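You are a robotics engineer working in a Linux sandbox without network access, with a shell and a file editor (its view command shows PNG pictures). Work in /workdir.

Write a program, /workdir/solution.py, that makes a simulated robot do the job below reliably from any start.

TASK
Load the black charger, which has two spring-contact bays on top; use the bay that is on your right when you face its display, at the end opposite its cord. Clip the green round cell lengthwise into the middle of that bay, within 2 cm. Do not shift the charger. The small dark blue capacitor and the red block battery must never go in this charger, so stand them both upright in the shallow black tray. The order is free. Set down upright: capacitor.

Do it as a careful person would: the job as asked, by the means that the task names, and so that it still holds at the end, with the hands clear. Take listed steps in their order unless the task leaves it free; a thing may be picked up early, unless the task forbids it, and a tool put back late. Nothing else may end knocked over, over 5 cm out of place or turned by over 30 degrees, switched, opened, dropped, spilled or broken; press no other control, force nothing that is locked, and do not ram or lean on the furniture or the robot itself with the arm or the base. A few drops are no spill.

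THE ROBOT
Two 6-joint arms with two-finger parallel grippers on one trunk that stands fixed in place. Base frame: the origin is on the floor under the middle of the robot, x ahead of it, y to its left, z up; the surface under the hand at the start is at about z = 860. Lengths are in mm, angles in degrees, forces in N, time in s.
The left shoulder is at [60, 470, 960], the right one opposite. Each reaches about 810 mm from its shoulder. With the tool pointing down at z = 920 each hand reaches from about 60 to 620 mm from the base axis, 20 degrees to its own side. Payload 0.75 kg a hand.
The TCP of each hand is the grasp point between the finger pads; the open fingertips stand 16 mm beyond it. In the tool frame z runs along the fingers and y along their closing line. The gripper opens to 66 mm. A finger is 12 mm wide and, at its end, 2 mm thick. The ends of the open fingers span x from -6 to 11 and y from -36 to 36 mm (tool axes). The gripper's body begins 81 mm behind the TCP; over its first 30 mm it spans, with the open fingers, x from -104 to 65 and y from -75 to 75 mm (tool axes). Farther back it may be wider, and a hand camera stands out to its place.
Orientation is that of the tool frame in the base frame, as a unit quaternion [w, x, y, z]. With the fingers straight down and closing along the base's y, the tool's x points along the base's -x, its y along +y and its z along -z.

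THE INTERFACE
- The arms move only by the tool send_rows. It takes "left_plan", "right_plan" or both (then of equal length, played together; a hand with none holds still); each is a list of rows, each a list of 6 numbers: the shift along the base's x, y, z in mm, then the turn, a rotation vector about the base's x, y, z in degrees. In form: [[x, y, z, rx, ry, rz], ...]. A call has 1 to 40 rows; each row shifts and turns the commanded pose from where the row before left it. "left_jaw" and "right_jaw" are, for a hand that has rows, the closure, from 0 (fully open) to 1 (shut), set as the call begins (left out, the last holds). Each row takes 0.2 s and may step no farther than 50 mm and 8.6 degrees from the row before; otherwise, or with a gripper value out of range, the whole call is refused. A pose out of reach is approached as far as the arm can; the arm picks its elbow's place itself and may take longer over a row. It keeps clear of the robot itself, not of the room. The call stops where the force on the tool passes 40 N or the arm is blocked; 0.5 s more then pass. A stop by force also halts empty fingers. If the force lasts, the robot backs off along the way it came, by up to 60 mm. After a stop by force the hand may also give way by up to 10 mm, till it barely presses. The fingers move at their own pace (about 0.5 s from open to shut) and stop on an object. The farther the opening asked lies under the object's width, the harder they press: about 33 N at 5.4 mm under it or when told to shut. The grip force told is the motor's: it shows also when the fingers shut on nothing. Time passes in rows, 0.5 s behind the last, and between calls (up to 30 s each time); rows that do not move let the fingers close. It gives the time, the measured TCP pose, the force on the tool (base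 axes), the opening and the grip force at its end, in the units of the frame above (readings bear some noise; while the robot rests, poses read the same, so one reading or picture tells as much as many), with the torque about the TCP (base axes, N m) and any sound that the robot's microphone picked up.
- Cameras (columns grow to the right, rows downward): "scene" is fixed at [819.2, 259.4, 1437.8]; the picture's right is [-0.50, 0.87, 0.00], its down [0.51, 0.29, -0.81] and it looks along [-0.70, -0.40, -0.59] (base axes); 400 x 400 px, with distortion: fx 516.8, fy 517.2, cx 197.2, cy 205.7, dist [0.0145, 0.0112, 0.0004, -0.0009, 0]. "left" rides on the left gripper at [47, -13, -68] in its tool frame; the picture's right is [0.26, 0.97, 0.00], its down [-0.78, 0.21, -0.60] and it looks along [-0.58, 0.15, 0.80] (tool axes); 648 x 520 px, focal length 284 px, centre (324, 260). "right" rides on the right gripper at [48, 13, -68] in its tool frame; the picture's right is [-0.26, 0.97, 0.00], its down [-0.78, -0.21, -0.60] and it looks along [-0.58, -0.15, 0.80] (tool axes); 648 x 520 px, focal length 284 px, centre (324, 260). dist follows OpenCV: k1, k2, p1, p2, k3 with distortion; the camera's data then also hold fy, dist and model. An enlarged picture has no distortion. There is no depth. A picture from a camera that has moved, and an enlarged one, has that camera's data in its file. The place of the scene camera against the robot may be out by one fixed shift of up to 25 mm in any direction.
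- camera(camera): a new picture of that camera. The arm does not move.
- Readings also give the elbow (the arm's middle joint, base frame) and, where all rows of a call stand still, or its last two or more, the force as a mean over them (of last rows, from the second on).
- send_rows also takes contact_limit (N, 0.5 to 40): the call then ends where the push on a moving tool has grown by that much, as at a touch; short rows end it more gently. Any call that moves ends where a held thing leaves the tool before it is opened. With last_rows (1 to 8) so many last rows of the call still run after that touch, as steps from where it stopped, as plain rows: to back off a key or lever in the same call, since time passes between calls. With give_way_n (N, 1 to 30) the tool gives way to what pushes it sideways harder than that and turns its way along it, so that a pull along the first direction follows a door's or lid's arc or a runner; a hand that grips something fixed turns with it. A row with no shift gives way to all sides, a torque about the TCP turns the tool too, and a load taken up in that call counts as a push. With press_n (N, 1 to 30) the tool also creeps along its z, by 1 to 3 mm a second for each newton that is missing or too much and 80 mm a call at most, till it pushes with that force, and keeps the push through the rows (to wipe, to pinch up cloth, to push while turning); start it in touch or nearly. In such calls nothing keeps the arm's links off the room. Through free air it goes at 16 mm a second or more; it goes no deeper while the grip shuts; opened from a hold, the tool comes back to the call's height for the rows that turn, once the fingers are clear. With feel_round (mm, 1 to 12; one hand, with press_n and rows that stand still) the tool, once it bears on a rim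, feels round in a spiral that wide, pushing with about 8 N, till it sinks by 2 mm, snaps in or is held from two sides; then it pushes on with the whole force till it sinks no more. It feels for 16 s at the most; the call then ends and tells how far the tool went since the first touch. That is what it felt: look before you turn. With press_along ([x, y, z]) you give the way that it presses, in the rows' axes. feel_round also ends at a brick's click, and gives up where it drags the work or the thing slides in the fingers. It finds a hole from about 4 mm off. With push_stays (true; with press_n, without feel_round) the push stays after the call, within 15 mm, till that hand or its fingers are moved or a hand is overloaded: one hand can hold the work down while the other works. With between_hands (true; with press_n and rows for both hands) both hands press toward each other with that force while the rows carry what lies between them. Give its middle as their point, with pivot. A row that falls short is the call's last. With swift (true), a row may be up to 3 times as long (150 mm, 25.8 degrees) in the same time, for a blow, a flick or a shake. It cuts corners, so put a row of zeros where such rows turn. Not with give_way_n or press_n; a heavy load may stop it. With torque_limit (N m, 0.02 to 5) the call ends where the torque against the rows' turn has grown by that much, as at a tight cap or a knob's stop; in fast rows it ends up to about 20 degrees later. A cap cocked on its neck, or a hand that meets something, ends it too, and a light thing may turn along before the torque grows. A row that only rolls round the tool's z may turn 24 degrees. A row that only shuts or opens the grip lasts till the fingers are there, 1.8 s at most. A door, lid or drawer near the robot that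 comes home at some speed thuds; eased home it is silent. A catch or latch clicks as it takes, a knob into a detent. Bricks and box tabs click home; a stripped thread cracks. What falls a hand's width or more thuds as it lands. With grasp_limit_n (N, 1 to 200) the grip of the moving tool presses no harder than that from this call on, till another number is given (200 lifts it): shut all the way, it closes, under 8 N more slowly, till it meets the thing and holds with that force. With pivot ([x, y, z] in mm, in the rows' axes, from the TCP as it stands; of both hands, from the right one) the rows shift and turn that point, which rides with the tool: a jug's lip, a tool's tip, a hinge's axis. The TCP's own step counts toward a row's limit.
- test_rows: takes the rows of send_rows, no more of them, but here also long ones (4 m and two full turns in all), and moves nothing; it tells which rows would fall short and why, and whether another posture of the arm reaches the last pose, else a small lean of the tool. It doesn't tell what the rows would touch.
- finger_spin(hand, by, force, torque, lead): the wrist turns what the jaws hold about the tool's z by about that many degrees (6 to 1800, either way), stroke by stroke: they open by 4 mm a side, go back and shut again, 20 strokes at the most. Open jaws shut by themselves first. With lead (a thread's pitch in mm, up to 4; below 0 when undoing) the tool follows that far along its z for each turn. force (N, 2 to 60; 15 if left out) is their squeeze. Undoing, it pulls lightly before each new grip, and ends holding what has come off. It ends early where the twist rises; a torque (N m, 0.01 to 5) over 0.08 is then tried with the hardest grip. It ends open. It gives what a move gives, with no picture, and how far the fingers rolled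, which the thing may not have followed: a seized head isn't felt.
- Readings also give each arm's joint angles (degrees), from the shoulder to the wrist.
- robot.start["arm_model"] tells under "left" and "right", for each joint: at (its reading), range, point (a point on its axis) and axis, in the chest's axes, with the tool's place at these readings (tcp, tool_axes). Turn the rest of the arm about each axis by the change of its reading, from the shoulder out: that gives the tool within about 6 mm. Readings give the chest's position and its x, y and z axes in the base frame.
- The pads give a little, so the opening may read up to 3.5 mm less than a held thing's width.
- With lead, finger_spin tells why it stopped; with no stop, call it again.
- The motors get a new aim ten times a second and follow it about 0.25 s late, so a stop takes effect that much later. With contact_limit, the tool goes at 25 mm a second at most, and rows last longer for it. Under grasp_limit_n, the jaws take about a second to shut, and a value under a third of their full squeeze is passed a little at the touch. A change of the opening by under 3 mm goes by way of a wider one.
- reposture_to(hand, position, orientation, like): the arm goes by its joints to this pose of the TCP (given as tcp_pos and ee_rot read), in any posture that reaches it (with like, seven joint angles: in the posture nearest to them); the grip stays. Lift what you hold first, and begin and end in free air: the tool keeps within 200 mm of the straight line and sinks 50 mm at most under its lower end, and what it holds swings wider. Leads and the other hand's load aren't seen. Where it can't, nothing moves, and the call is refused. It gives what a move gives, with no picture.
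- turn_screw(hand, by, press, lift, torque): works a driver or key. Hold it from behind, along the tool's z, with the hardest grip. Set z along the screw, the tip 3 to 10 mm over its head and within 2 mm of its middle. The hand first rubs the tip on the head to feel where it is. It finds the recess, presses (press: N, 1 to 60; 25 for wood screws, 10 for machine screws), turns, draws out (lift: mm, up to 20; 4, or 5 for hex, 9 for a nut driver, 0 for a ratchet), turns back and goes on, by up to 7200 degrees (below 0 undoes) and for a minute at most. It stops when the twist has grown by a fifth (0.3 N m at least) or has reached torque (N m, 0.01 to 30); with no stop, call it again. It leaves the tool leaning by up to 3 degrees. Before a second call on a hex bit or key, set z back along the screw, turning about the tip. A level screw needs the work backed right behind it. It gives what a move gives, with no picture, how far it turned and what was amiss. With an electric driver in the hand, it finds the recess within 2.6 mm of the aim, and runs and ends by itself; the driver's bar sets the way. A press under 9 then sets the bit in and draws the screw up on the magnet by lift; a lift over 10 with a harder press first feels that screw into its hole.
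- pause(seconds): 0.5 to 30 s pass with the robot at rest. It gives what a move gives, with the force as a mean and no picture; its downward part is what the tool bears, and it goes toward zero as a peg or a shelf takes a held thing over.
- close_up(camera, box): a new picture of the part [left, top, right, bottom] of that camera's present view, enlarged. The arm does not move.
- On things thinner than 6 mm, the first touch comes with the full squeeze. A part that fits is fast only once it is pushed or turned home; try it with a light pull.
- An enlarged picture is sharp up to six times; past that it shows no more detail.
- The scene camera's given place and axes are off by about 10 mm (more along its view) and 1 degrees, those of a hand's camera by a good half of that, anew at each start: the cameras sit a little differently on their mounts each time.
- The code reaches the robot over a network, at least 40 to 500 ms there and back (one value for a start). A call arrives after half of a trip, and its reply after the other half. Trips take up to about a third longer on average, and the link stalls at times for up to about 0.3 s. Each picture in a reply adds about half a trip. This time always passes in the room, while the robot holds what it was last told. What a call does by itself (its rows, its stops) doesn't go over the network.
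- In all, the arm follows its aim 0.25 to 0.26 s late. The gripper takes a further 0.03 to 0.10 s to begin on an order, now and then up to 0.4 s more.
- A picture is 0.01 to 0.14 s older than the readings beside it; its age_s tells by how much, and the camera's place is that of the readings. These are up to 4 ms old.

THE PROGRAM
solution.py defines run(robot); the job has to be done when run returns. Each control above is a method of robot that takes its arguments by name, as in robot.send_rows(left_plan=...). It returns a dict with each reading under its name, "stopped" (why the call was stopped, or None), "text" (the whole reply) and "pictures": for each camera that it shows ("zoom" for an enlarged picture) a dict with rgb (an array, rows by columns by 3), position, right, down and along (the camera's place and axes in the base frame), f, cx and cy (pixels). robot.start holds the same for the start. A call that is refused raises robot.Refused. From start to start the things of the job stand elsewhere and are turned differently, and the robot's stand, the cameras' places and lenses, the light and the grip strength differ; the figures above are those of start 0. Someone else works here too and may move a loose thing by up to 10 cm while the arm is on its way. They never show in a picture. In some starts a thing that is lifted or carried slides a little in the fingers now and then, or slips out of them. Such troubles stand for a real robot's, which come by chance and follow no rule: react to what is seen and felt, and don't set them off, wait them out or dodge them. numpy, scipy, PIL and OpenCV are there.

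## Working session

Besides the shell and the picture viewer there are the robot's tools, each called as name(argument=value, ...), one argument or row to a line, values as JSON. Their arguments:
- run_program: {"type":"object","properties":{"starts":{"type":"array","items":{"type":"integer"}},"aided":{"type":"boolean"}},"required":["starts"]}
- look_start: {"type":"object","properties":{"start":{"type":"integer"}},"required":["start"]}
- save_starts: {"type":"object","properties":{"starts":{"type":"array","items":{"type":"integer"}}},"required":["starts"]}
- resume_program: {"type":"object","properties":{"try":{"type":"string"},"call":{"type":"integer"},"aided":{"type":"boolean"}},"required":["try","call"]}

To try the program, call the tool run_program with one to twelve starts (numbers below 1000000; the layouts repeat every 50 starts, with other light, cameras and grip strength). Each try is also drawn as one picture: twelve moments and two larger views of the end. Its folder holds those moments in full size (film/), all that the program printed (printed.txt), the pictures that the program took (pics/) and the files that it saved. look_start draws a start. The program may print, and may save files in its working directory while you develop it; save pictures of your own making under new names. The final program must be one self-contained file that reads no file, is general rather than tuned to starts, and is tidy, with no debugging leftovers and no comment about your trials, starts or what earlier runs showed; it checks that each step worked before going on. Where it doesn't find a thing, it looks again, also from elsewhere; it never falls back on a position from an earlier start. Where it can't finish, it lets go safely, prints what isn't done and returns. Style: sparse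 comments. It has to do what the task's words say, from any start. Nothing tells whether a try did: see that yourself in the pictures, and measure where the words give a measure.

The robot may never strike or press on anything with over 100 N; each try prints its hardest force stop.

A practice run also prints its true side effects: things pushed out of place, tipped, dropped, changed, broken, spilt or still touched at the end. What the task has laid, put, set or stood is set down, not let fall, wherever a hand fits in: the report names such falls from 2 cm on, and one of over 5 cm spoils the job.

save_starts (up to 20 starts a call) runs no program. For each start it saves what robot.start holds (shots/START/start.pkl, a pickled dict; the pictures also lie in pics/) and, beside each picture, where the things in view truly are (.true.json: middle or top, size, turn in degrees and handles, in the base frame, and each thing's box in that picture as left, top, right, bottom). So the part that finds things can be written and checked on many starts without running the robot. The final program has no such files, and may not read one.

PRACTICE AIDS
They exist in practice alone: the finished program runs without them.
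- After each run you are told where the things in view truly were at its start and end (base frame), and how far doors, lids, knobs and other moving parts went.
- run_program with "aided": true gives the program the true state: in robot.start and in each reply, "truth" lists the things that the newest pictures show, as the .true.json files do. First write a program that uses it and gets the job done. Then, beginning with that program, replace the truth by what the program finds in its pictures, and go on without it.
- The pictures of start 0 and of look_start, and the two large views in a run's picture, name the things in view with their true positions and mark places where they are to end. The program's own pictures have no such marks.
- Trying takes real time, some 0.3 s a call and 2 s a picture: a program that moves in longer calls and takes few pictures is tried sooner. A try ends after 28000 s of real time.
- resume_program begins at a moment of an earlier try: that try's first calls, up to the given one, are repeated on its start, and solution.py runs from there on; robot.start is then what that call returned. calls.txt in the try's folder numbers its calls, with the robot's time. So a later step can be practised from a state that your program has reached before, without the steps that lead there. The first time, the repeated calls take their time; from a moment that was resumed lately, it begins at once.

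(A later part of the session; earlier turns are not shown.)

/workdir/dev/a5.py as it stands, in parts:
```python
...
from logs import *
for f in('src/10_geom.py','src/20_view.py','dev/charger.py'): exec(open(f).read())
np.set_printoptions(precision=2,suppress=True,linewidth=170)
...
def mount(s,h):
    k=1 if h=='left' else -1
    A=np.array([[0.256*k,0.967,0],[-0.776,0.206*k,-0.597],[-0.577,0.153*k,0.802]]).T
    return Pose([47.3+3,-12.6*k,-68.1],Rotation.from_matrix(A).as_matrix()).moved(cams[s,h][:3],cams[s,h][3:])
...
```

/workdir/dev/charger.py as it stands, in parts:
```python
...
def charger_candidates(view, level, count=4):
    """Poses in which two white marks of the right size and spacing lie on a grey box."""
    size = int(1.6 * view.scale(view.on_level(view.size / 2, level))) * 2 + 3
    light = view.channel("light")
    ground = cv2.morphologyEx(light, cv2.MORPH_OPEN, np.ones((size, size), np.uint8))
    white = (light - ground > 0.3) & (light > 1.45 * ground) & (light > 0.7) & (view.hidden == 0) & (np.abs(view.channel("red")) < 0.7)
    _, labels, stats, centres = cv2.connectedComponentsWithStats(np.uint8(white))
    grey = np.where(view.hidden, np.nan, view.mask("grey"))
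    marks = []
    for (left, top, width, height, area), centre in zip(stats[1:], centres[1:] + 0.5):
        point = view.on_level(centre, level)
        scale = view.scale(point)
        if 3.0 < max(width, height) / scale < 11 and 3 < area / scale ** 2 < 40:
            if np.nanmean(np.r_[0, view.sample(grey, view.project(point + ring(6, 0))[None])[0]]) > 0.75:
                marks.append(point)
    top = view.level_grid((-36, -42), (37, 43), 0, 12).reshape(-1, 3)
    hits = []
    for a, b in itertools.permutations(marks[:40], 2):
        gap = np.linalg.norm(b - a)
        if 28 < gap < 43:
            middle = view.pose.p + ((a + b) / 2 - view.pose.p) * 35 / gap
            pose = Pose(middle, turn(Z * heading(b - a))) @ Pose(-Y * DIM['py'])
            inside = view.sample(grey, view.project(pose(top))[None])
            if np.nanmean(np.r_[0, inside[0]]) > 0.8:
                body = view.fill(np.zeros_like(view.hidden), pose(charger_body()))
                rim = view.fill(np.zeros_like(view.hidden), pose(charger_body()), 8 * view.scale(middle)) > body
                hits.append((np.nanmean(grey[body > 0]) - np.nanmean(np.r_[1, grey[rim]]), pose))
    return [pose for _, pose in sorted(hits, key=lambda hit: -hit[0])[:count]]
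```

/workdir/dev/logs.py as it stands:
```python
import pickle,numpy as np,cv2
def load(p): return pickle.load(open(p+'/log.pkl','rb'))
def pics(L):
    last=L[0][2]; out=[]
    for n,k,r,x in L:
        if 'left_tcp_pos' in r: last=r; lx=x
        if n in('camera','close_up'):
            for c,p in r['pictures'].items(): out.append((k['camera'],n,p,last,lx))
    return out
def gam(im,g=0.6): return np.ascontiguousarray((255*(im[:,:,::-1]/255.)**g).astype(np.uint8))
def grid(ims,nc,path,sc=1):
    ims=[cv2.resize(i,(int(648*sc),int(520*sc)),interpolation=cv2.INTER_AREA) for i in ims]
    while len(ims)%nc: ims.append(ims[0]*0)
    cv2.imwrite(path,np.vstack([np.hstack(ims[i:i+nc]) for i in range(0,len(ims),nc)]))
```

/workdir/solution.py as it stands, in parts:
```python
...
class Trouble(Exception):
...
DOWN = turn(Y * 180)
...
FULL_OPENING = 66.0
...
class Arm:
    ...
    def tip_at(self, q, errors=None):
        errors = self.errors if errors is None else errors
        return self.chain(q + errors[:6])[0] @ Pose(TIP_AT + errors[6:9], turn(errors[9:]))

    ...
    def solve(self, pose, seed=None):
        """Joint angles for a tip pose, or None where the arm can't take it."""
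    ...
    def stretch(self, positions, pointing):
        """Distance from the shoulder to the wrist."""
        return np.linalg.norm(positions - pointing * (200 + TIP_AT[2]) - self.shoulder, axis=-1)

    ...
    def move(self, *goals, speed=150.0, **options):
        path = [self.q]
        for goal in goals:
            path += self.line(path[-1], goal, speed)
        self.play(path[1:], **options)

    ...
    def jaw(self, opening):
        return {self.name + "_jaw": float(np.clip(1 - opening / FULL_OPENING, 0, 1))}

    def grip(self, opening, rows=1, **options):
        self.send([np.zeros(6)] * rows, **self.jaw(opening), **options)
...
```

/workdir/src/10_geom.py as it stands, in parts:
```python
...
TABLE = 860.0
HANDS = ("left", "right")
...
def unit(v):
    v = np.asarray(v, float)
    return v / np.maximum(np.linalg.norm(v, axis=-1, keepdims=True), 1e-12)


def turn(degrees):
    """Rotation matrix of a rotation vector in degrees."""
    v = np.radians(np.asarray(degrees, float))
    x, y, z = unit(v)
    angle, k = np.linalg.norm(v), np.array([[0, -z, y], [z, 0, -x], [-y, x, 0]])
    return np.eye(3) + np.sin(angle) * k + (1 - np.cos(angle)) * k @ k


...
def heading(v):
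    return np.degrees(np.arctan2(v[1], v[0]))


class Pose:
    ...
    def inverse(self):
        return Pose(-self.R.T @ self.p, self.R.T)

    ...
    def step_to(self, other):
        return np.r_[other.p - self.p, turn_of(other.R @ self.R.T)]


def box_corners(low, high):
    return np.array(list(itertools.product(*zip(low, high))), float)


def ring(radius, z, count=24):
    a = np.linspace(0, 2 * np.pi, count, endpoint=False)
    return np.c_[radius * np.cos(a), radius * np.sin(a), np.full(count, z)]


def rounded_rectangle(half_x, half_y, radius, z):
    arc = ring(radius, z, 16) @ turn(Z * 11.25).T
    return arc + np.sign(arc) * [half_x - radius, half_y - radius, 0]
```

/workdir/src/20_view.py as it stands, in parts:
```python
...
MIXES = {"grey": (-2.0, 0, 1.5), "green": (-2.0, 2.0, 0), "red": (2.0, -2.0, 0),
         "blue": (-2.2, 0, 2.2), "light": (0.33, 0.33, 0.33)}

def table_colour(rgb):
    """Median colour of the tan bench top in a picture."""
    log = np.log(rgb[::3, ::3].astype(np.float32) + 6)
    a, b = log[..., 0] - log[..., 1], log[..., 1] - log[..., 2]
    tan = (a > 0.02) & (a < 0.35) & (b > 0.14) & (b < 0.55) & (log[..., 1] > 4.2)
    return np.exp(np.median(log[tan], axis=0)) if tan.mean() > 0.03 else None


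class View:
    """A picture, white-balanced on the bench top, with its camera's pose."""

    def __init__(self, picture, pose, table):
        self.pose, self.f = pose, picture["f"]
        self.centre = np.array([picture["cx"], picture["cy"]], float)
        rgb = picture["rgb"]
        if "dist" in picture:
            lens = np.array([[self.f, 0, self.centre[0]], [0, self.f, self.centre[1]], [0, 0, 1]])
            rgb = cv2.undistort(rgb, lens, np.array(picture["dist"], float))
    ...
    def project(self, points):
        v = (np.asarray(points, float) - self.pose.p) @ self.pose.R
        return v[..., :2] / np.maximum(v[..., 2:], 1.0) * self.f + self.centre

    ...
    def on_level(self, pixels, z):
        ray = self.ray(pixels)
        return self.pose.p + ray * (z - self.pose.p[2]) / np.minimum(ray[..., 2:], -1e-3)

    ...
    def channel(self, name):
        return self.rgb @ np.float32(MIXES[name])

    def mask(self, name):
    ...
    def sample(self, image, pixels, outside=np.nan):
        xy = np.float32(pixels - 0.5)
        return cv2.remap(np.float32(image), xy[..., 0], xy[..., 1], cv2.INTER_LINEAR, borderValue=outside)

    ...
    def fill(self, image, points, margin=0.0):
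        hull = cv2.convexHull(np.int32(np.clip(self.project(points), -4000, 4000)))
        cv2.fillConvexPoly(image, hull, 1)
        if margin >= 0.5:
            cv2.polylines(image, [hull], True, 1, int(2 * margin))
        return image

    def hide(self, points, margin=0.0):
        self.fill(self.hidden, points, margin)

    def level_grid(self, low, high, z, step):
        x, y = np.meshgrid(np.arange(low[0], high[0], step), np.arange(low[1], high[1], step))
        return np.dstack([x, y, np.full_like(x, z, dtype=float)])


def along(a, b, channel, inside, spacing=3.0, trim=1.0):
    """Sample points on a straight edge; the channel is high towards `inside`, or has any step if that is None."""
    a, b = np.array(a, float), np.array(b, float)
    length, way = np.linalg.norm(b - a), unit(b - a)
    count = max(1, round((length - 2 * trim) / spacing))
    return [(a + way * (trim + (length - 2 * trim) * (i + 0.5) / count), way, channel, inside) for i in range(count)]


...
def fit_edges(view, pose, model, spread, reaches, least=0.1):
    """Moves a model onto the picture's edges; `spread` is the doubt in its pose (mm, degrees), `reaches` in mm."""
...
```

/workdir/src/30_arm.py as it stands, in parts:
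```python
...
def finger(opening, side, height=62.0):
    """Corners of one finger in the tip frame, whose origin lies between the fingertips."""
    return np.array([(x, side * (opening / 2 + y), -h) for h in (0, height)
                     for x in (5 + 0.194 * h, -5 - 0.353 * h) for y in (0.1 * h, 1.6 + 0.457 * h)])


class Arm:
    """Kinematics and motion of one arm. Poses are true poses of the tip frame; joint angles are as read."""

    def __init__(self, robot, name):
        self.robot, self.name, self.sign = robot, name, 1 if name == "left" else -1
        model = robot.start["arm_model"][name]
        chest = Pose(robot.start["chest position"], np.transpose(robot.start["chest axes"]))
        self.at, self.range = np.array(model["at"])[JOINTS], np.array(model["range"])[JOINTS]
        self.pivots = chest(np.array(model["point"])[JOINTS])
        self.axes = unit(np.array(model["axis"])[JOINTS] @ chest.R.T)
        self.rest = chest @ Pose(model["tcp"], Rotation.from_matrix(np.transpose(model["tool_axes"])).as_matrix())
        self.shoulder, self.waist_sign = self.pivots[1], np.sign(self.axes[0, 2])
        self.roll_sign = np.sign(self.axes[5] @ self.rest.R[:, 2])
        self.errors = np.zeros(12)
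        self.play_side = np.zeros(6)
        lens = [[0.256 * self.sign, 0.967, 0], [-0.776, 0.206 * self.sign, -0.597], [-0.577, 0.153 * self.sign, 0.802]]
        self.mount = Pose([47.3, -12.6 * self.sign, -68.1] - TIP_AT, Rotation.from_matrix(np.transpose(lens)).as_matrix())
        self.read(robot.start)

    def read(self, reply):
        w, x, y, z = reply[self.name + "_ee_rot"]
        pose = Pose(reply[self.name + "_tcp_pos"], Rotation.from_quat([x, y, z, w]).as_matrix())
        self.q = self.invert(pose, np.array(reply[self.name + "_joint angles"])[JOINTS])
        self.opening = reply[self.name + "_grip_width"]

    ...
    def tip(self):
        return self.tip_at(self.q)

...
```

View /workdir/dev/t.png

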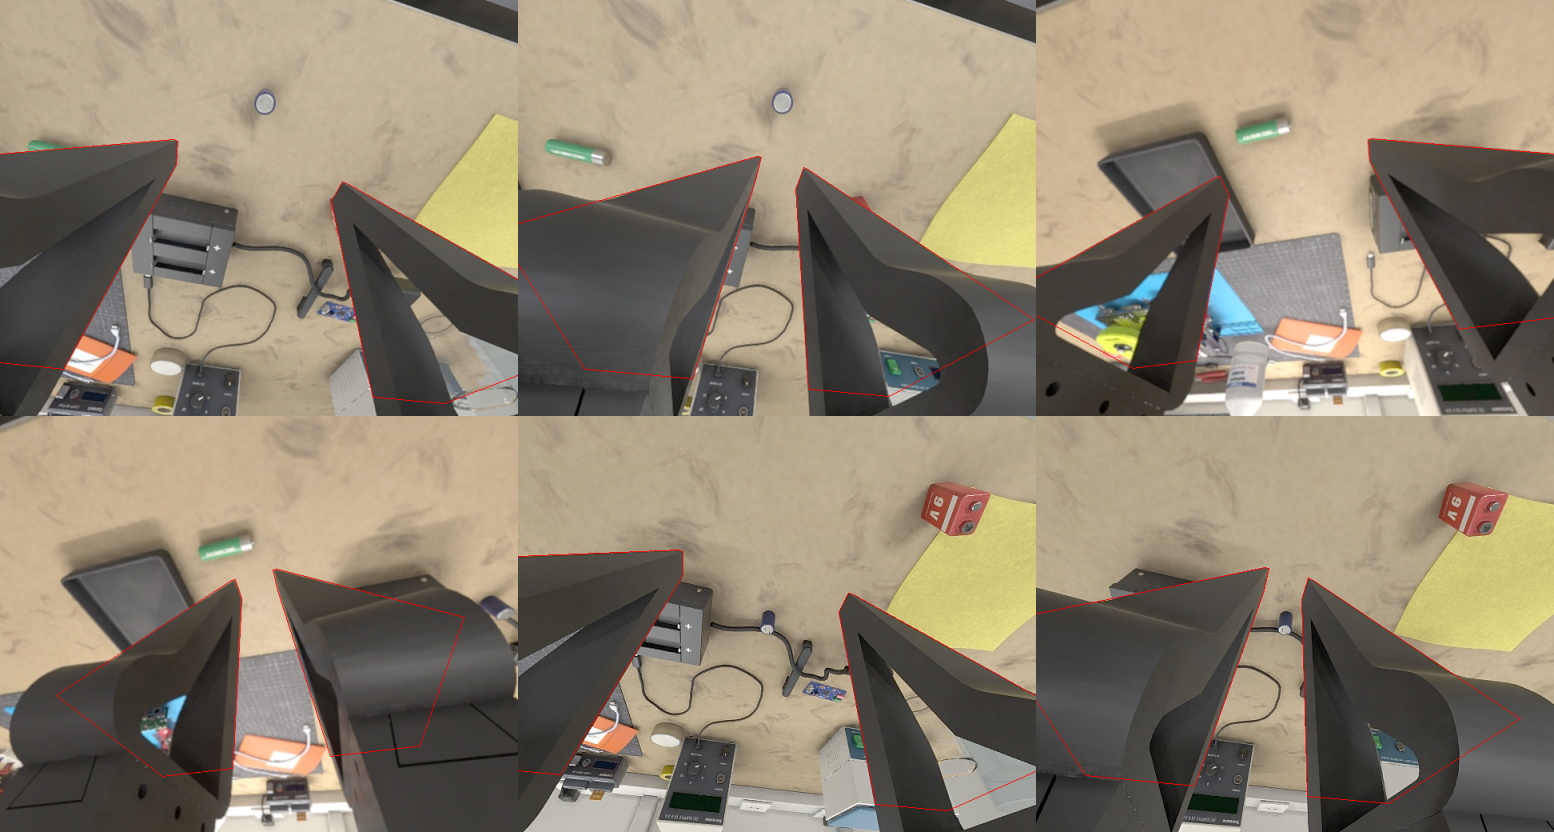

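```bash
cd /workdir; python3 - <<'E'
p='src/30_arm.py'; s=open(p).read()
s=s.replace('''class Arm:
''','''def knuckle(opening, side):
    """The rounded base of a finger."""
    section = np.vstack([ring(19, 0, 12)[:, :2] + [2, -66], [[-40, -55], [-40, -100]]])
    return np.array([(x, side * (opening / 2 + y), z) for x, z in section for y in (8, 66)])


class Arm:
''')
a=s.index("        lens = [["); b=s.index("        self.read(robot.start)")
s=s[:a]+s[b:].replace("        self.read(robot.start)\n","        self.read(robot.start)\n        self.mount = self.tip.inverse() @ camera_pose(robot.start[\"pictures\"][name])\n",1)
open(p,'w').write(s)
p='src/20_view.py'; s=open(p).read()
s=s.replace('''class View:
''','''def camera_pose(picture):
    axes = np.transpose([picture[name] for name in ("right", "down", "along")])
    return Pose(picture["position"], Rotation.from_matrix(axes).as_matrix())


class View:
''').replace('"light": (0.33, 0.33, 0.33)}','"light": (0.33, 0.33, 0.33), "dark": (-0.5, -0.5, 0.25)}')
open(p,'w').write(s)
E
cat > dev/env.py <<'E'
import sys,glob,time,json; sys.path.insert(0,'dev')
from logs import *
for f in sorted(glob.glob('src/*.py')): exec(compile(open(f).read(),f,'exec'))
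np.set_printoptions(precision=2,suppress=True,linewidth=170)
def draw(im,view,pose,samples,col=(0,0,255)):
    for u in view.project(pose([s[0] for s in samples])):
        cv2.circle(im,tuple(((u-.5)*16).astype(int)),24,col,-1,cv2.LINE_AA,4)
def hull(im,view,P,col=(0,0,255)):
    cv2.polylines(im,[cv2.convexHull(np.int32(np.clip(view.project(P),-4000,4000)))],True,col,1)
def label(im,t): cv2.putText(im,t,(5,30),0,0.9,(0,255,255),2)
E
cat > dev/b1.py <<'E'
exec(open('dev/env.py').read())
g,cams=pickle.load(open('dev/fing.pkl','rb'))
def finger_edges(opening):
    samples = []
    for side in (1, -1):
        near, ridge, far, _, _, ridge_top, far_top, _ = finger(opening, side, 32)
        inside = (ridge_top + far_top) / 2
        samples += along(near, far, "dark", inside, 1.0, 1.5) + along(ridge, ridge_top, "dark", inside, 2) + along(far, far_top, "dark", inside, 2)
    return samples
def rough(view,samples):
    points=np.array([s[0] for s in samples]); inward=unit(np.array([s[3] for s in samples])-points)
    ways=np.array([s[1] for s in samples]); 
    u=view.project(points); n=unit(view.project(points+0.1*ways)-u)@[[0,-1],[1,0]]; n*=np.sign(np.sum(n*(view.project(points+inward)-u),axis=1))[:,None]
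    shifts=np.array(list(itertools.product(np.arange(-18,19,1.5),repeat=3)))
    pixels=view.project(points+shifts[:,None]); dark=view.channel('dark')
    score=np.clip(np.nan_to_num(view.sample(dark,pixels+4*n)-view.sample(dark,pixels-4*n)),-0.3,0.4).sum(1)
    return Pose(shifts[score.argmax()])
ims=[]
for s in(0,5,6,19):
  L=load(f'runs/005_start{s}')
  class R: start=L[0][2]
  for h in HANDS:
    P=[p for p in pics(L) if p[0]==h]; a=Arm(R,h); m0=a.mount; k=a.sign
    ref=np.array([47.3,-12.6*k,-68.1-16])+cams[s,h][:3]
    tc=table_colour(R.start['pictures'][h]['rgb'])
    for mode in('plain','grid'):
      m=m0; cov=np.diag(np.square([8,8,8,.7,.7,.7])); out=[]
      for i in(0,1,4,5):
        p=P[i]; w=p[3][h+'_grip_width']; v=View(p[2],m0,tc); S=finger_edges(w)
        if i==0: pose=rough(v,S) if mode=='grid' else Pose(); out.append(pose.p)
        f=fit_edges(v,pose,lambda e:S,cov,([16,10,5,2,1] if mode=='plain' else [3,2,1]) if i==0 else [2,1,.6]); pose=f.pose; cov=np.linalg.inv(np.linalg.inv(cov)+f.information)
        m=pose.inverse()@m0; out.append(round(f.share,2))
      print(s,h,mode,out,m.p-ref,m0.step_to(m)[3:]-cams[s,h][3:])
    if (s,h) in((0,'left'),(5,'right'),(19,'left')):
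      for p in(P[0],P[4]):
        v=View(p[2],m,tc); im=gam(p[2]['rgb'])
        for k in(1,-1): hull(im,v,finger(p[3][h+'_grip_width'],k)); hull(im,v,knuckle(p[3][h+'_grip_width'],k),(0,255,0))
        ims.append(im)
grid(ims,3,'dev/t.png',0.6)
E
python3 dev/b1.py
```

```text
0 left plain [array([0., 0., 0.]), np.float64(0.94), np.float64(0.9), np.float64(0.85), np.float64(0.85)] [ 0.1   0.22 -0.23] [0.1  0.09 0.09]
0 left grid [array([ 3. ,  0. , -4.5]), np.float64(0.94), np.float64(0.9), np.float64(0.85), np.float64(0.85)] [ 0.1   0.22 -0.23] [0.1  0.09 0.09]
0 right plain [array([0., 0., 0.]), np.float64(0.68), np.float64(0.78), np.float64(0.75), np.float64(0.72)] [-0.07  0.32 -0.25] [0.15 0.13 0.12]
0 right grid [array([-1.5, -4.5, -3. ]), np.float64(0.68), np.float64(0.78), np.float64(0.75), np.float64(0.72)] [-0.07  0.32 -0.25] [0.15 0.13 0.12]
5 left plain [array([0., 0., 0.]), np.float64(0.94), np.float64(0.91), np.float64(1.0), np.float64(1.0)] [ 0.34  0.14 -0.33] [ 0.2  -0.16 -0.11]
5 left grid [array([-6. , -3. , 10.5]), np.float64(0.94), np.float64(0.91), np.float64(1.0), np.float64(1.0)] [ 0.34  0.14 -0.34] [ 0.2  -0.16 -0.11]
5 right plain [array([0., 0., 0.]), np.float64(0.6), np.float64(0.48), np.float64(0.26), np.float64(0.18)] [ 1.3   0.11 -4.56] [ 0.72  0.18 -0.25]
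5 right grid [array([-3. ,  0. , 10.5]), np.float64(0.61), np.float64(0.48), np.float64(0.25), np.float64(0.18)] [ 1.3   0.06 -4.59] [ 0.7   0.19 -0.27]
6 left plain [array([0., 0., 0.]), np.float64(0.86), np.float64(0.86), np.float64(0.96), np.float64(0.98)] [ 0.2   0.03 -0.41] [ 0.06 -0.07  0.  ]
6 left grid [array([ 1.5, -6. , -1.5]), np.float64(0.86), np.float64(0.86), np.float64(0.96), np.float64(0.98)] [ 0.2   0.03 -0.41] [ 0.06 -0.07  0.  ]
6 right plain [array([0., 0., 0.]), np.float64(0.57), np.float64(0.67), np.float64(0.99), np.float64(0.99)] [-0.04  0.01 -0.2 ] [0.01 0.1  0.07]
6 right grid [array([4.5, 4.5, 1.5]), np.float64(0.59), np.float64(0.67), np.float64(0.99), np.float64(0.99)] [-0.03  0.02 -0.2 ] [0.01 0.1  0.07]
19 left plain [array([0., 0., 0.]), np.float64(0.99), np.float64(1.0), np.float64(0.9), np.float64(0.92)] [ 0.12  0.13 -0.18] [0.07 0.04 0.16]
19 left grid [array([  6. ,  -1.5, -10.5]), np.float64(0.99), np.float64(1.0), np.float64(0.9), np.float64(0.92)] [ 0.12  0.13 -0.18] [0.07 0.04 0.16]
19 right plain [array([0., 0., 0.]), np.float64(0.86), np.float64(0.74), np.float64(0.55), np.float64(0.55)] [ 0.15  0.01 -0.16] [0.01 0.04 0.01]
19 right grid [array([-1.5,  4.5, -7.5]), np.float64(0.86), np.float64(0.74), np.float64(0.55), np.float64(0.55)] [ 0.15  0.01 -0.16] [0.01 0.04 0.01]
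```

View /workdir/dev/t.png

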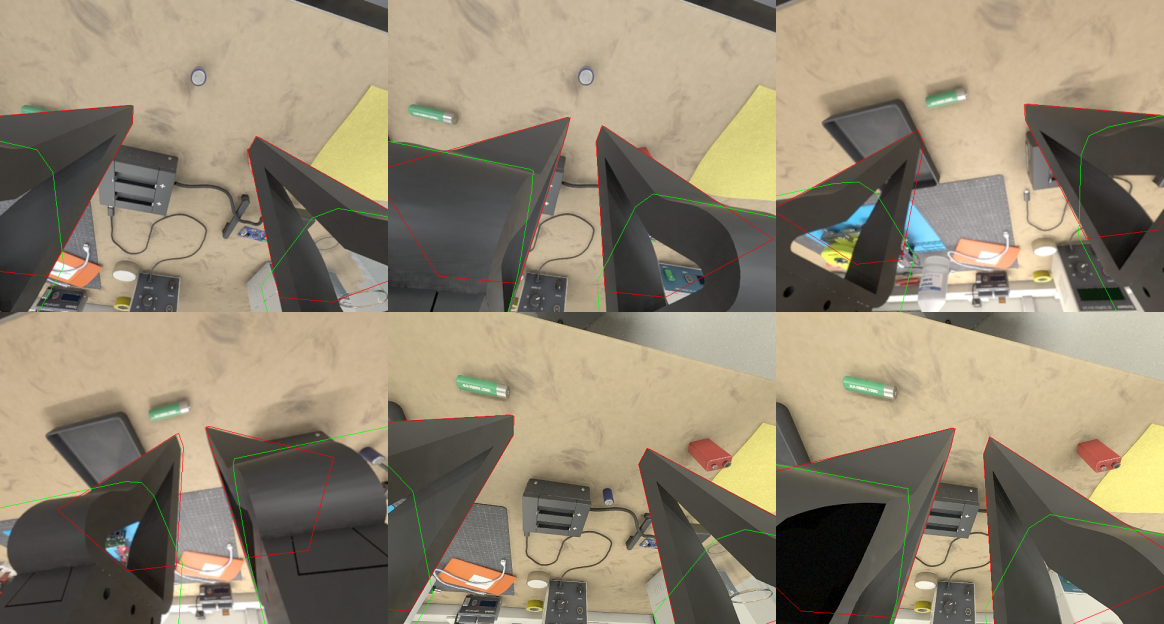

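```bash
cd /workdir; sed -i 's/for x, z in section for y in (8, 66)/for x, z in section for y in (11, 66)/' src/30_arm.py
cat > src/40_fixtures.py <<'E'


# ---------------------------------------------------------------- charger and tray

class Fixture:
    """Something that stays level on the bench. Its frame lies in the middle of its top; `place` is x, y and heading."""

    def __init__(self):
        self.place, self.known = np.zeros(3), False

    def pose_at(self, place):
        return Pose((place[0], place[1], TABLE + self.height), turn(Z * place[2]))

    @property
    def pose(self):
        return self.pose_at(self.place)

    def outline(self, eye):
        return [s for s in outline(self.body, eye, "grey", 4.0) if abs(s[1][2]) < 0.3]

    def search(self, view, count=3):
        """Places where a grey patch of this size lies on the bench, the likeliest first."""
        grid = view.level_grid((140, -620), (720, 620), TABLE + self.height / 2, 4)
        evidence = (np.float32(view.mask("grey")) - view.mask("bench")) * (view.hidden == 0)
        evidence = view.sample(evidence, view.project(grid), 0)
        patch = view.level_grid((-128, -128), (129, 129), 0, 4)
        scores = []
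        for yaw in range(0, 180, 10):
            outside = (np.abs(patch @ turn(Z * yaw))[..., :2] - self.half).max(axis=-1)
            core, rim = outside < -2, (outside > 10) & (outside < 32)
            scores.append(cv2.filter2D(evidence, -1, np.float32(core / core.sum() - rim / rim.sum())))
        best, yaws, poses = np.max(scores, axis=0), 10 * np.argmax(scores, axis=0), []
        while len(poses) < count and best.max() > 0.7:
            index = np.unravel_index(best.argmax(), best.shape)
            poses.append(self.pose_at((*grid[index][:2], yaws[index])))
            best[np.linalg.norm(grid - grid[index], axis=-1) < 70] = 0
        return poses

    def fit(self, view, guess):
        rough = fit_edges(view, guess, self.rough_edges, [14, 14, 14, 4, 4, 6], [16, 10, 7, 4])
        return fit_edges(view, rough.pose, self.edges, [10, 10, 10, 4, 4, 4], [3, 2, 1, 0.6])


class Tray(Fixture):
    name, half, height, floor = "tray", np.array([75.0, 55.0]), 22.0, TABLE + 3.0
    body = np.vstack([rounded_rectangle(75, 55, 8, 0), rounded_rectangle(75, 55, 8, -22)])
    least_share, least_count = 0.55, 45

    def edges(self, eye):
        return self.outline(eye)

    rough_edges = edges

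    def guesses(self, view, guess):
        flipped = self.known and guess.R[:, 0] @ self.pose.R[:, 0] < 0
        return [guess @ Pose(R=turn(Z * 180 * flipped))]


class Charger(Fixture):
    """The display faces its -y; the cord and the two plus marks are at its +y, so the right bay lies at +x."""

    name, half, height = "charger", np.array([42.0, 48.0]), 42.5
    body = np.vstack([box_corners((-41.8, -47.7, -0.3), (41.8, 47.7, -0.3)), box_corners((-42, -48, -6), (42, 48, -6)),
                      rounded_rectangle(41.4, 47.6, 3, -38)])
    marks, seat = np.array([[-17.5, 34.36, 0], [17.5, 34.36, 0]]), np.array([17.5, 0, 0.5])
    least_share, least_count = 0.6, 55

    def mark_edges(self):
        samples = []
        for mark, quarter in itertools.product(self.marks, range(4)):
            stroke, side = turn(Z * 90 * quarter)[:, :2].T
            for flank in (mark - 0.79 * side, mark + 0.79 * side):
                samples += along(flank + 1.1 * stroke, flank + 2.7 * stroke, "light", mark + 2 * stroke, 0.8, 0)
            samples.append((mark + 3.09 * stroke, side, "light", mark))
        return samples

    def rough_edges(self, eye):
        return self.outline(eye) + self.mark_edges()[::2]

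    def edges(self, eye):
        samples = self.outline(eye) + self.mark_edges()
        for x, outward in ((-26.24, -1), (-8.7, 1), (8.7, -1), (26.24, 1)):
            if (eye[0] - x) * outward < -0.12 * eye[2]:
                samples += along((x, -23, -0.2), (x, 23, -0.2), "light", np.array([x + 9 * outward, 0, 0]), 4.0)
        return samples

    def guesses(self, view, guess):
        """Poses in which two white marks of the right size and spacing lie on a grey box."""
        size = int(1.6 * view.scale(guess.p)) * 2 + 3
        light = view.channel("light")
        ground = cv2.morphologyEx(light, cv2.MORPH_OPEN, np.ones((size, size), np.uint8))
        white = (light - ground > 0.3) & (light > 1.45 * ground) & (light > 0.7) & (np.abs(view.channel("red")) < 0.7)
        _, _, stats, centres = cv2.connectedComponentsWithStats(np.uint8(white & (view.hidden == 0)))
        grey = np.where(view.hidden, np.nan, view.mask("grey"))

        def greyness(points):
            return np.nanmean(np.r_[0, view.sample(grey, view.project(points)[None])[0]])

        marks, hits = [], []
        for (_, _, width, height, area), centre in zip(stats[1:], centres[1:] + 0.5):
            point = view.on_level(centre, guess.p[2])
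            scale = view.scale(point)
            if 3 < max(width, height) / scale < 11 and 3 < area / scale ** 2 < 40 and greyness(point + ring(6, 0)) > 0.75:
                marks.append(point)
        top = view.level_grid((-36, -42), (37, 43), 0, 12).reshape(-1, 3)
        for a, b in itertools.permutations(marks[:40], 2):
            gap = np.linalg.norm(b - a)
            if 28 < gap < 43:
                middle = view.pose.p + ((a + b) / 2 - view.pose.p) * 35 / gap
                pose = Pose(middle, turn(Z * heading(b - a))) @ Pose(-self.marks.mean(axis=0))
                if greyness(pose(top)) > 0.8:
                    body, grown = (view.fill(np.zeros_like(view.hidden), pose(self.body), m * view.scale(middle)) for m in (0, 8))
                    hits.append((np.nanmean(grey[body > 0]) - np.nanmean(np.r_[1, grey[grown > body]]), pose))
        poses = [pose for _, pose in sorted(hits, key=lambda hit: -hit[0])]
        if not self.known:
            return poses[:4]
        return [pose for pose in poses if pose.R[:, 1] @ self.pose.R[:, 1] > 0.5][:3] + [Pose(guess.p, self.pose.R)]
E
cat > dev/b2.py <<'E'
exec(open('dev/env.py').read())
lay=pickle.load(open('dev/lay.pkl','rb'))
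for s in range(40):
    class R: start=pickle.load(open(f'shots/{s}/start.pkl','rb'))
    row=[]
    for cam in('left','right','scene'):
        p=R.start['pictures'][cam]; v=View(p,camera_pose(p),table_colour(p['rgb']))
        if cam!='scene':
            a=Arm(R,cam)
            for k in(1,-1): v.hide(a.tip(finger(a.opening,k)),30); v.hide(a.tip(knuckle(a.opening,k)),30)
        for F,n in((Charger(),'cell charger'),(Tray(),'antistatic tray')):
            t=time.time(); P=F.search(v); d=[np.linalg.norm(x.p[:2]-lay[s][n]['centre'][:2]) for x in P]
            row.append('%d/%d:%-3d'%(np.argmin(d),len(d),min(d)) if d and min(d)<60 else '-/%d    '%len(d))
    print(s,' '.join(row),'%.2f'%(time.time()-t),end='   ||  ' if s%2==0 else '\n')
E
python3 dev/b2.py
```

```text
0 0/3:36  -/3     -/3     0/2:32  0/3:18  0/3:20  0.11   ||  1 0/3:30  -/3     -/3     0/1:4   0/3:26  0/3:25  0.11
2 1/3:14  -/3     -/3     2/3:8   0/3:17  0/3:16  0.17   ||  3 0/3:5   -/3     -/3     0/3:10  0/3:35  0/3:43  0.14
4 0/3:18  -/3     -/3     1/3:8   0/3:6   0/3:13  0.11   ||  5 1/3:14  -/3     1/3:18  0/2:7   0/3:15  0/3:10  0.12
6 -/3     -/3     -/3     -/3     0/3:18  0/3:16  0.11   ||  7 -/2     -/3     -/3     0/3:6   0/3:12  0/3:13  0.11
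8 -/2     -/0     -/3     0/1:8   0/3:10  0/3:24  0.12   ||  9 0/3:20  -/3     -/2     0/1:2   0/3:20  0/3:11  0.12
10 -/1     -/0     -/3     1/3:14  0/3:19  0/3:17  0.12   ||  11 -/3     -/3     -/3     0/3:7   0/3:30  0/3:24  0.12
12 -/3     -/3     -/3     0/3:12  0/3:4   0/3:7   0.11   ||  13 -/2     -/1     -/3     0/1:0   0/3:11  0/3:12  0.11
14 1/3:42  -/1     -/3     1/3:5   0/3:2   0/3:8   0.14   ||  15 -/3     -/3     -/2     0/1:6   0/3:24  0/3:27  0.13
16 0/3:10  -/2     -/3     0/3:22  0/3:15  0/3:14  0.11   ||  17 0/3:18  -/3     -/3     0/2:14  0/3:14  0/3:8   0.11
18 -/1     -/0     -/3     1/3:4   0/3:29  0/3:29  0.11   ||  19 1/3:28  -/2     -/3     0/3:6   0/3:4   0/3:6   0.11
20 -/0     -/0     -/3     0/3:24  0/3:18  0/3:24  0.11   ||  21 2/3:21  -/3     1/3:55  0/3:27  0/3:22  0/3:30  0.11
22 2/3:29  -/3     -/3     0/3:12  0/3:17  0/3:10  0.11   ||  23 0/1:38  -/3     -/3     0/3:10  0/3:12  0/3:22  0.11
24 2/3:15  -/2     -/3     0/3:4   0/3:10  0/3:7   0.11   ||  25 1/2:8   -/1     -/3     -/3     0/3:10  0/3:12  0.11
26 -/2     -/1     -/3     2/3:5   0/3:17  0/3:5   0.11   ||  27 -/1     -/1     -/3     2/3:8   0/3:2   0/3:12  0.11
28 -/3     -/3     -/3     0/3:4   0/3:28  0/3:34  0.11   ||  29 -/3     -/2     -/3     0/3:2   0/3:12  0/3:22  0.11
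30 0/2:18  -/1     -/3     1/3:7   0/3:13  0/3:12  0.11   ||  31 0/2:54  -/3     2/3:26  0/2:5   0/3:18  0/3:24  0.11
32 -/1     -/0     -/2     0/3:16  0/3:6   0/3:16  0.11   ||  33 0/3:12  -/3     -/3     0/2:7   0/3:16  0/3:10  0.11
34 0/3:24  -/2     -/3     0/3:25  0/3:12  0/3:14  0.11   ||  35 0/2:46  -/3     -/2     0/2:18  0/3:13  -/3     0.13
36 0/2:43  -/3     -/2     0/2:14  0/3:2   0/3:5   0.12   ||  37 1/3:19  -/3     -/2     0/3:12  0/3:36  1/3:21  0.13
38 -/3     -/3     -/2     0/1:6   0/3:16  0/3:14  0.13   ||  39 1/2:22  -/3     -/3     1/3:10  0/3:21  0/3:31  0.15
```

```bash
cd /workdir; cat > src/60_room.py <<'E'


# ---------------------------------------------------------------- looking and calibrating

CRUISE = TABLE + 100
LONGEST_STRETCH = 583.0


def finger_edges(opening):
    samples = []
    for side in (1, -1):
        near, ridge, far, _, _, ridge_top, far_top, _ = finger(opening, side, 32)
        inside = (ridge_top + far_top) / 2
        samples += along(near, far, "dark", inside, 1.0, 1.5)
        samples += along(ridge, ridge_top, "dark", inside, 2) + along(far, far_top, "dark", inside, 2)
    return samples


class Room:
    """The cameras, and one Kalman filter for the arms' joint errors and the places of charger and tray."""

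    def __init__(self, robot):
        self.robot = robot
        self.arms = [Arm(robot, name) for name in HANDS]
        self.charger, self.tray = Charger(), Tray()
        self.state = np.zeros(30)
        self.doubt = np.diag(np.square([1.3, 1.3, 1.3, 3, 3, 3, 1.5, 1.5, 1.5, 0.5, 0.5, 0.5] * 2 + [200] * 6))
        for arm, first in zip(self.arms, (0, 12)):
            arm.slot = slice(first, first + 12)
            arm.errors = self.state[arm.slot]
        for fixture, first in ((self.charger, 24), (self.tray, 27)):
            fixture.slot = slice(first, first + 3)
            fixture.place = self.state[fixture.slot]
        self.table = {name: table_colour(picture["rgb"]) for name, picture in robot.start["pictures"].items()}
        self.busy = None

    def look(self, arm=None, box=None):
        """A picture from a hand's camera, or from the scene camera."""
        name = arm.name if arm else "scene"
        if box is None:
            picture = self.robot.camera(camera=name)["pictures"][name]
        else:
            picture = self.robot.close_up(camera=name, box=box)["pictures"]["zoom"]
        if self.table[name] is None:
            self.table[name] = table_colour(picture["rgb"])
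        table = 170 * TABLE_TINT if self.table[name] is None else self.table[name]
        view = View(picture, arm.tip @ arm.mount if arm else camera_pose(picture), table)
        view.arm = arm
        if arm:
            view.q = arm.q
            for side, part in itertools.product((1, -1), (finger, knuckle)):
                view.hide(arm.tip(part(arm.opening, side)), view.f / 110)
        return view

    def zoom(self, view, points, margin):
        """An enlarged picture of the points, from the camera of a view that is still current."""
        pixels = view.project(points)
        low, high = pixels.min(axis=0), pixels.max(axis=0)
        share = np.clip(((high - low + 2 * margin * view.scale(points.mean(axis=0))) / view.size).max(), 1 / 6, 1)
        half = share * view.size / 2
        middle = np.clip((low + high) / 2, half, view.size - half)
        return self.look(view.arm, [int(round(v)) for v in np.r_[middle - half, middle + half]])

    def travel(self, arm, goal, **options):
        """Takes an empty hand to a pose by way of the free air, once the other hand is out of the way."""
        if self.busy not in (None, arm):
            self.park(self.busy)
        self.busy = arm
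        tip, goals = arm.tip, []
        if np.linalg.norm((goal.p - tip.p)[:2]) > 15 or np.linalg.norm(tip.step_to(goal)[3:]) > 15:
            goals = [pose.moved(Z * (CRUISE - pose.p[2])) for pose in (tip, goal) if pose.p[2] < CRUISE - 15]
        arm.move(*[pose for pose in goals if arm.solve(pose) is not None], goal, **options)

    def park(self, arm):
        self.travel(arm, Pose((250, 380 * arm.sign, CRUISE + 70), DOWN))
        self.busy = None

    def vantage(self, arm, point, yaw, distance=200.0):
        """A tip pose from which the hand's camera sees the point just beyond the fingertips."""
        hinge = unit(np.cross(point - arm.shoulder, Z))
        for lean, change in itertools.product((0, 10, 20, 30, 40, 50), (0, 20)):
            rotation = turn(hinge * lean) @ turn(Z * (yaw + change)) @ DOWN
            pose = Pose(point - rotation @ (arm.mount.p + distance * unit([-0.26, 0.09 * arm.sign, 0.96])), rotation)
            pose.p[2] = max(pose.p[2], CRUISE - 10)
            if arm.stretch(pose.p, rotation[:, 2]) < LONGEST_STRETCH - 15 and arm.solve(pose) is not None:
                return pose
        return None

    def align_camera(self, arm):
        """Finds the camera's true place on the hand from the outline of the fingers."""
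        for y, yaw in ((400, 0), (330, -50), (200, 40), (120, -90)):
            self.travel(arm, Pose((240, y * arm.sign, CRUISE), turn(Z * yaw * arm.sign) @ DOWN), **arm.jaw(FULL_OPENING))
            fingers, doubt, shares = Pose(), np.diag(np.square([8, 8, 8, 0.7, 0.7, 0.7])), []
            for opening, reaches in ((FULL_OPENING, [16, 10, 5, 2, 1]), (24, [3, 2, 1, 0.6])):
                if opening < FULL_OPENING:
                    arm.grip(opening, rows=3)
                view, edges = self.look(arm), finger_edges(arm.opening)
                view.pose, view.hidden[:] = arm.mount, 0
                fit = fit_edges(view, fingers, lambda eye: edges, doubt, reaches)
                fingers, doubt = fit.pose, np.linalg.inv(np.linalg.inv(doubt) + fit.information)
                shares.append(fit.share)
            if min(shares) > 0.75:
                arm.mount = fingers.inverse() @ arm.mount
                return
        raise Trouble(f"the {arm.name} camera doesn't show its fingers clearly")

    def learn(self, fixture, view, fit):
        """Takes a sighting into the filter; tells whether it agreed with a level thing on the bench."""
        arm, seen = view.arm, view.pose.inverse() @ fit.pose
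        weight = fit.information @ np.linalg.inv(np.eye(6) + np.diag(np.square([0.4] * 3 + [0.2] * 3)) @ fit.information)

        def miss(state):
            return fixture.pose_at(state[fixture.slot]).step_to(arm.tip_at(view.q, state[arm.slot]) @ arm.mount @ seen)

        for moved in (False, True)[not fixture.known:]:
            start, doubt = self.state.copy(), self.doubt.copy()
            if moved:
                start[fixture.slot] = *fit.pose.p[:2], heading(fit.pose.R[:, 0])
                doubt[fixture.slot], doubt[:, fixture.slot] = 0, 0
                doubt[fixture.slot, fixture.slot] = 200 ** 2 * np.eye(3)
            state, prior = start.copy(), np.linalg.inv(doubt)
            for _ in range(4):
                error = miss(state)
                slopes = np.array([miss(state + d) - error for d in 0.01 * np.eye(30)]).T / 0.01
                information = prior + slopes.T @ weight @ slopes
                state -= np.linalg.solve(information, slopes.T @ weight @ error + prior @ (state - start))
            self.surprise = miss(state) @ weight @ miss(state) + (state - start) @ prior @ (state - start)
            if self.surprise < 40:
                self.state[:], self.doubt, fixture.known = state, np.linalg.inv(information), True
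                return True
        return False

    def sight(self, arm, fixture, expected):
        """Measures a fixture from where the hand is; tells whether it was seen near the expected point."""
        view = self.look(arm)
        spots = [fixture.pose] * fixture.known + [p for p in fixture.search(view) if np.linalg.norm(p.p - expected) < 140]
        for spot in spots[:3]:
            close = self.zoom(view, spot(fixture.body), 22)
            fits = [fixture.fit(close, guess) for guess in fixture.guesses(close, spot)]
            for fit in sorted(fits, key=lambda fit: -fit.count):
                if fit.share > fixture.least_share and fit.count > fixture.least_count and self.learn(fixture, close, fit):
                    return True
        return False

    def view_fixture(self, arm, fixture, point, yaw, distance=200.0):
        pose = self.vantage(arm, point, yaw * arm.sign, distance)
        if pose is None:
            return False
        self.travel(arm, pose, **arm.jaw(FULL_OPENING))
        return self.sight(arm, fixture, point)

    def find_fixture(self, arm, fixture):
        hints = [fixture.pose] * fixture.known + fixture.search(self.look())
        sweep = [fixture.pose_at((x, y * arm.sign, 0)) for y in (0, 150, 300, -150) for x in (440, 300)]
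        for hint in hints + sweep:
            if any(self.view_fixture(arm, fixture, hint.p, yaw, 230) for yaw in ((0, -60) if hint in hints else (0,))):
                return
        raise Trouble(f"the {fixture.name} wasn't found")

    def calibrate(self):
        left, right = self.arms
        self.busy = right
        for arm, near, far in ((left, self.charger, self.tray), (right, self.tray, self.charger)):
            self.align_camera(arm)
            self.find_fixture(arm, near)
            for yaw, distance in ((65, 210), (-90, 185)):
                self.view_fixture(arm, near, near.pose.p, yaw, distance)
            hints = [far.pose] if far.known else far.search(self.look(), 1)
            for hint in hints:
                self.view_fixture(arm, far, hint.p, -60, 280)
E
cat > dev/rec.py <<'E'


# ======== practice recorder
import pickle, time
np.set_printoptions(precision=1, suppress=True, linewidth=170)
REC = []; TRUTH = {}; NOTES = []
def note(*a):
    NOTES.append(' '.join(str(x) for x in a))
class Spy:
    def __init__(s, robot):
        s.robot, s.start, s.Refused, s.n, s.t = robot, robot.start, robot.Refused, 0, 0; s.take(robot.start)
    def take(s, r):
        for t in r.get('truth', []) or []:
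            if 'centre' in t: TRUTH[t['name']] = t
        s.t = r.get('time_s', s.t); s.last = r
    def __getattr__(s, name):
        def f(**k):
            r = getattr(s.robot, name)(**k); s.n += 1; s.take(r)
            if r.get('stopped'): note('  STOP', s.n, r['stopped'])
            if name == 'send_rows':
                s.reply = r
                for line in r['text'].splitlines():
                    if 'sound' in line.lower() or 'click' in line or 'thud' in line: note('  SOUND', s.n, line)
            return r
        return f
_look = Room.look
def look(self, arm=None, box=None):
    v = _look(self, arm, box); pic = list(self.robot.last['pictures'].values())[0]; v.index = len(REC)
    REC.append(dict(n=self.robot.n, cam=arm.name if arm else 'scene', pic={k: x for k, x in pic.items() if k != 'rgb'}, pose=(v.pose.p, v.pose.R), table=self.table[arm.name if arm else 'scene'],
        tip=(arm.tip.p, arm.tip.R) if arm else None, opening=arm.opening if arm else None, q=arm.q if arm else None, truth=dict(TRUTH), zoom=box is not None, state=self.state.copy()))
    return v
Room.look = look
_learn = Room.learn
def learn(self, fixture, view, fit):
    before = fixture.pose.step_to(fit.pose); ok = _learn(self, fixture, view, fit)
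    note('learn', self.robot.n, view.arm.name, fixture.name, 'share %.2f' % fit.share, fit.count, 'miss', before, 'surprise %.1f' % self.surprise, ok, fixture.place)
    return ok
Room.learn = learn
def finish():
    pickle.dump(REC, open('rec.pkl', 'wb')); open('notes.txt', 'w').write('\n'.join(NOTES) + '\n')
E
cat > dev/e6.py <<'E'
def run(robot):
    robot=Spy(robot)
    try:
        room=Room(robot); room.calibrate(); note(room.state)
        for name,arm in(('rechargeable cell',1),('capacitor',0),('block battery',0)):
            arm=room.arms[arm]; P=np.array(TRUTH[name]['centre'])
            for yaw,d in((0,185),(-90*arm.sign,160)):
                pose=room.vantage(arm,P,yaw,d)
                if pose is None: continue
                room.travel(arm,pose); v=room.look(arm); room.zoom(v,P+box_corners([-20]*3,[20]*3),8); note(name,len(REC)-1)
    finally: finish()
E
cat src/*.py dev/rec.py dev/e6.py > solution.py
```

```text
(no output)
```

run_program(
  starts=[3,10],
  aided=true,
)

```text
start 3: the program ran to its end; ended at 85 s after 56 calls; force stops 0; side effects: none; picture: runs/009_start3/film.png
truly, at the start (base frame, mm): rechargeable cell middle [330.0, -194.0, 867.0], turned 0.0 degrees; right charger bay top [498.0, 0.0, 896.0], turned 0.0 degrees; capacitor middle [407.0, 81.0, 875.0], turned -173.0 degrees; antistatic tray top [430.0, -250.0, 863.0], turned 0.0 degrees; block battery middle [330.0, 209.0, 884.0], turned 96.0 degrees; cell charger middle [480.0, 0.0, 883.0], turned 0.0 degrees; cell charger cord middle [501.0, 152.0, 878.0]; antistatic tray middle [430.0, -250.0, 871.0], turned 0.0 degrees; cell charger plug middle [490.0, 250.0, 881.0], turned 0.0 degrees; antistatic brush middle [540.0, 170.0, 868.0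], turned 0.0 degrees; cleaning cloth middle [368.0, 318.0, 861.0]; supply lead plug middle [588.0, -50.0, 863.0], turned -90.0 degrees; blue audio board middle [585.0, 232.0, 865.0], turned -98.0 degrees; supply lead middle [666.0, 49.0, 863.0]
truly, at the end (base frame, mm): rechargeable cell middle [330.0, -194.0, 867.0], turned 0.0 degrees; right charger bay top [498.0, 0.0, 896.0], turned 0.0 degrees; capacitor middle [407.0, 81.0, 875.0], turned -173.0 degrees; antistatic tray top [430.0, -250.0, 863.0], turned 0.0 degrees; block battery middle [330.0, 209.0, 884.0], turned 96.0 degrees; cleaning cloth middle [368.0, 318.0, 861.0]; cell charger plug middle [490.0, 250.0, 881.0], turned 0.0 degrees; cell charger cord middle [501.0, 152.0, 878.0]; antistatic brush middle [540.0, 170.0, 868.0], turned 0.0 degrees; cell charger middle [480.0, 0.0, 883.0], turned 0.0 degrees; left contact spring middle [463.0, -25.0, 903.0], slid to -0.0 (shut 0.0, open 3.0); blue audio board middle [585.0, 232.0, 865.0], turned -98.0 degrees; antistatic tray middle [430.0, -250.0, 871.0], turned 0.0 degrees; lab beaker middle [575.0, 390.0, 907.0], turned -90.0 degrees; supply lead plug middle [588.0, -50.0, 863.0], turned -90.0 degrees; supply lead middle [666.0, 49.0, 863.0]
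truly, parts that move: ultrasonic bath power switch turns from -12 (shut) to 12 (open) degrees: -12 at the start, -12 to -12 on the way, -12 at the end; left contact spring slides from 0 (shut) to 3 (open) mm: -0 at the start, -0 to -0 on the way, -0 at the end; right contact spring slides from 0 (shut) to 3 (open) mm: -0 at the start, -0 to -0 on the way, -0 at the end; fan push switch slides from 0 (shut) to 3 (open) mm: -0 at the start, -0 to -0 on the way, -0 at the end; disc hub turns from 0 (shut) to 360 (open) degrees: -0 at the start, -0 to -0 on the way, -0 at the end; bath start button slides from 0 (shut) to 2 (open) mm: -0 at the start, -0 to -0 on the way, -0 at the end

start 10: the program ran to its end; ended at 80 s after 57 calls; force stops 0; side effects: none; picture: runs/009_start10/film.png
truly, at the start (base frame, mm): rechargeable cell middle [419.0, -15.0, 867.0], turned 0.0 degrees; right charger bay top [448.0, 100.0, 896.0], turned 0.0 degrees; capacitor middle [405.0, 191.0, 875.0], turned 61.0 degrees; antistatic tray top [380.0, -150.0, 863.0], turned 0.0 degrees; block battery middle [420.0, 431.0, 884.0], turned -23.0 degrees; cell charger cord middle [451.0, 252.0, 878.0]; cell charger plug middle [440.0, 350.0, 881.0], turned 0.0 degrees; antistatic tray middle [380.0, -150.0, 871.0], turned 0.0 degrees; left contact spring middle [413.0, 75.0, 903.0], slid to -0.0 (shut 0.0, open 3.0); cell charger middle [430.0, 100.0, 883.0], turned 0.0 degrees; antistatic brush middle [490.0, 270.0, 868.0], turned 0.0 degrees; cleaning cloth middle [318.0, 418.0, 861.0]; blue audio board middle [535.0, 332.0, 865.0], turned -98.0 degrees; supply lead plug middle [538.0, 50.0, 863.0], turned -90.0 degrees; supply lead middle [616.0, 149.0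, 863.0]; lab beaker middle [525.0, 490.0, 907.0], turned -90.0 degrees
truly, at the end (base frame, mm): rechargeable cell middle [419.0, -15.0, 867.0], turned 0.0 degrees; right charger bay top [448.0, 100.0, 896.0], turned 0.0 degrees; capacitor middle [405.0, 191.0, 875.0], turned 61.0 degrees; antistatic tray top [380.0, -150.0, 863.0], turned 0.0 degrees; block battery middle [420.0, 431.0, 884.0], turned -23.0 degrees; cell charger plug middle [440.0, 350.0, 881.0], turned 0.0 degrees; lab beaker middle [525.0, 490.0, 907.0], turned -90.0 degrees; cleaning cloth middle [318.0, 418.0, 861.0]; blue audio board middle [535.0, 332.0, 865.0], turned -98.0 degrees; ultrasonic bath power switch middle [617.0, 424.0, 891.0], turned to -12.0 degrees (shut -12.0, open 12.0); antistatic brush middle [490.0, 270.0, 868.0], turned 0.0 degrees; cell charger cord middle [451.0, 252.0, 878.0]; bath lid middle [683.0, 490.0, 984.0], turned to -0.0 degrees (shut 0.0, open 105.0); ultrasonic bath middle [685.0, 490.0, 920.0], turned -90.0 degrees; antistatic tray middle [380.0, -150.0, 871.0], turned 0.0 degrees; cell charger middle [430.0, 100.0, 883.0], turned 0.0 degrees
truly, parts that move: left contact spring slides from 0 (shut) to 3 (open) mm: -0 at the start, -0 to -0 on the way, -0 at the end; voltage dial turns from 0 (shut) to 240 (open) degrees: 0 at the start, 0 to 0 on the way, 0 at the end; right contact spring slides from 0 (shut) to 3 (open) mm: -0 at the start, -0 to -0 on the way, -0 at the end; fan push switch slides from 0 (shut) to 3 (open) mm: -0 at the start, -0 to -0 on the way, -0 at the end; disc hub turns from 0 (shut) to 360 (open) degrees: -0 at the start, -0 to -0 on the way, -0 at the end; ultrasonic bath power switch turns from -12 (shut) to 12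 (open) degrees: -12 at the start, -12 to -12 on the way, -12 at the end; bath start button slides from 0 (shut) to 2 (open) mm: -0 at the start, -0 to -0 on the way, -0 at the end; bath lid turns from 0 (shut) to 105 (open) degrees: -0 at the start, -0 to -0 on the way, -0 at the end
```

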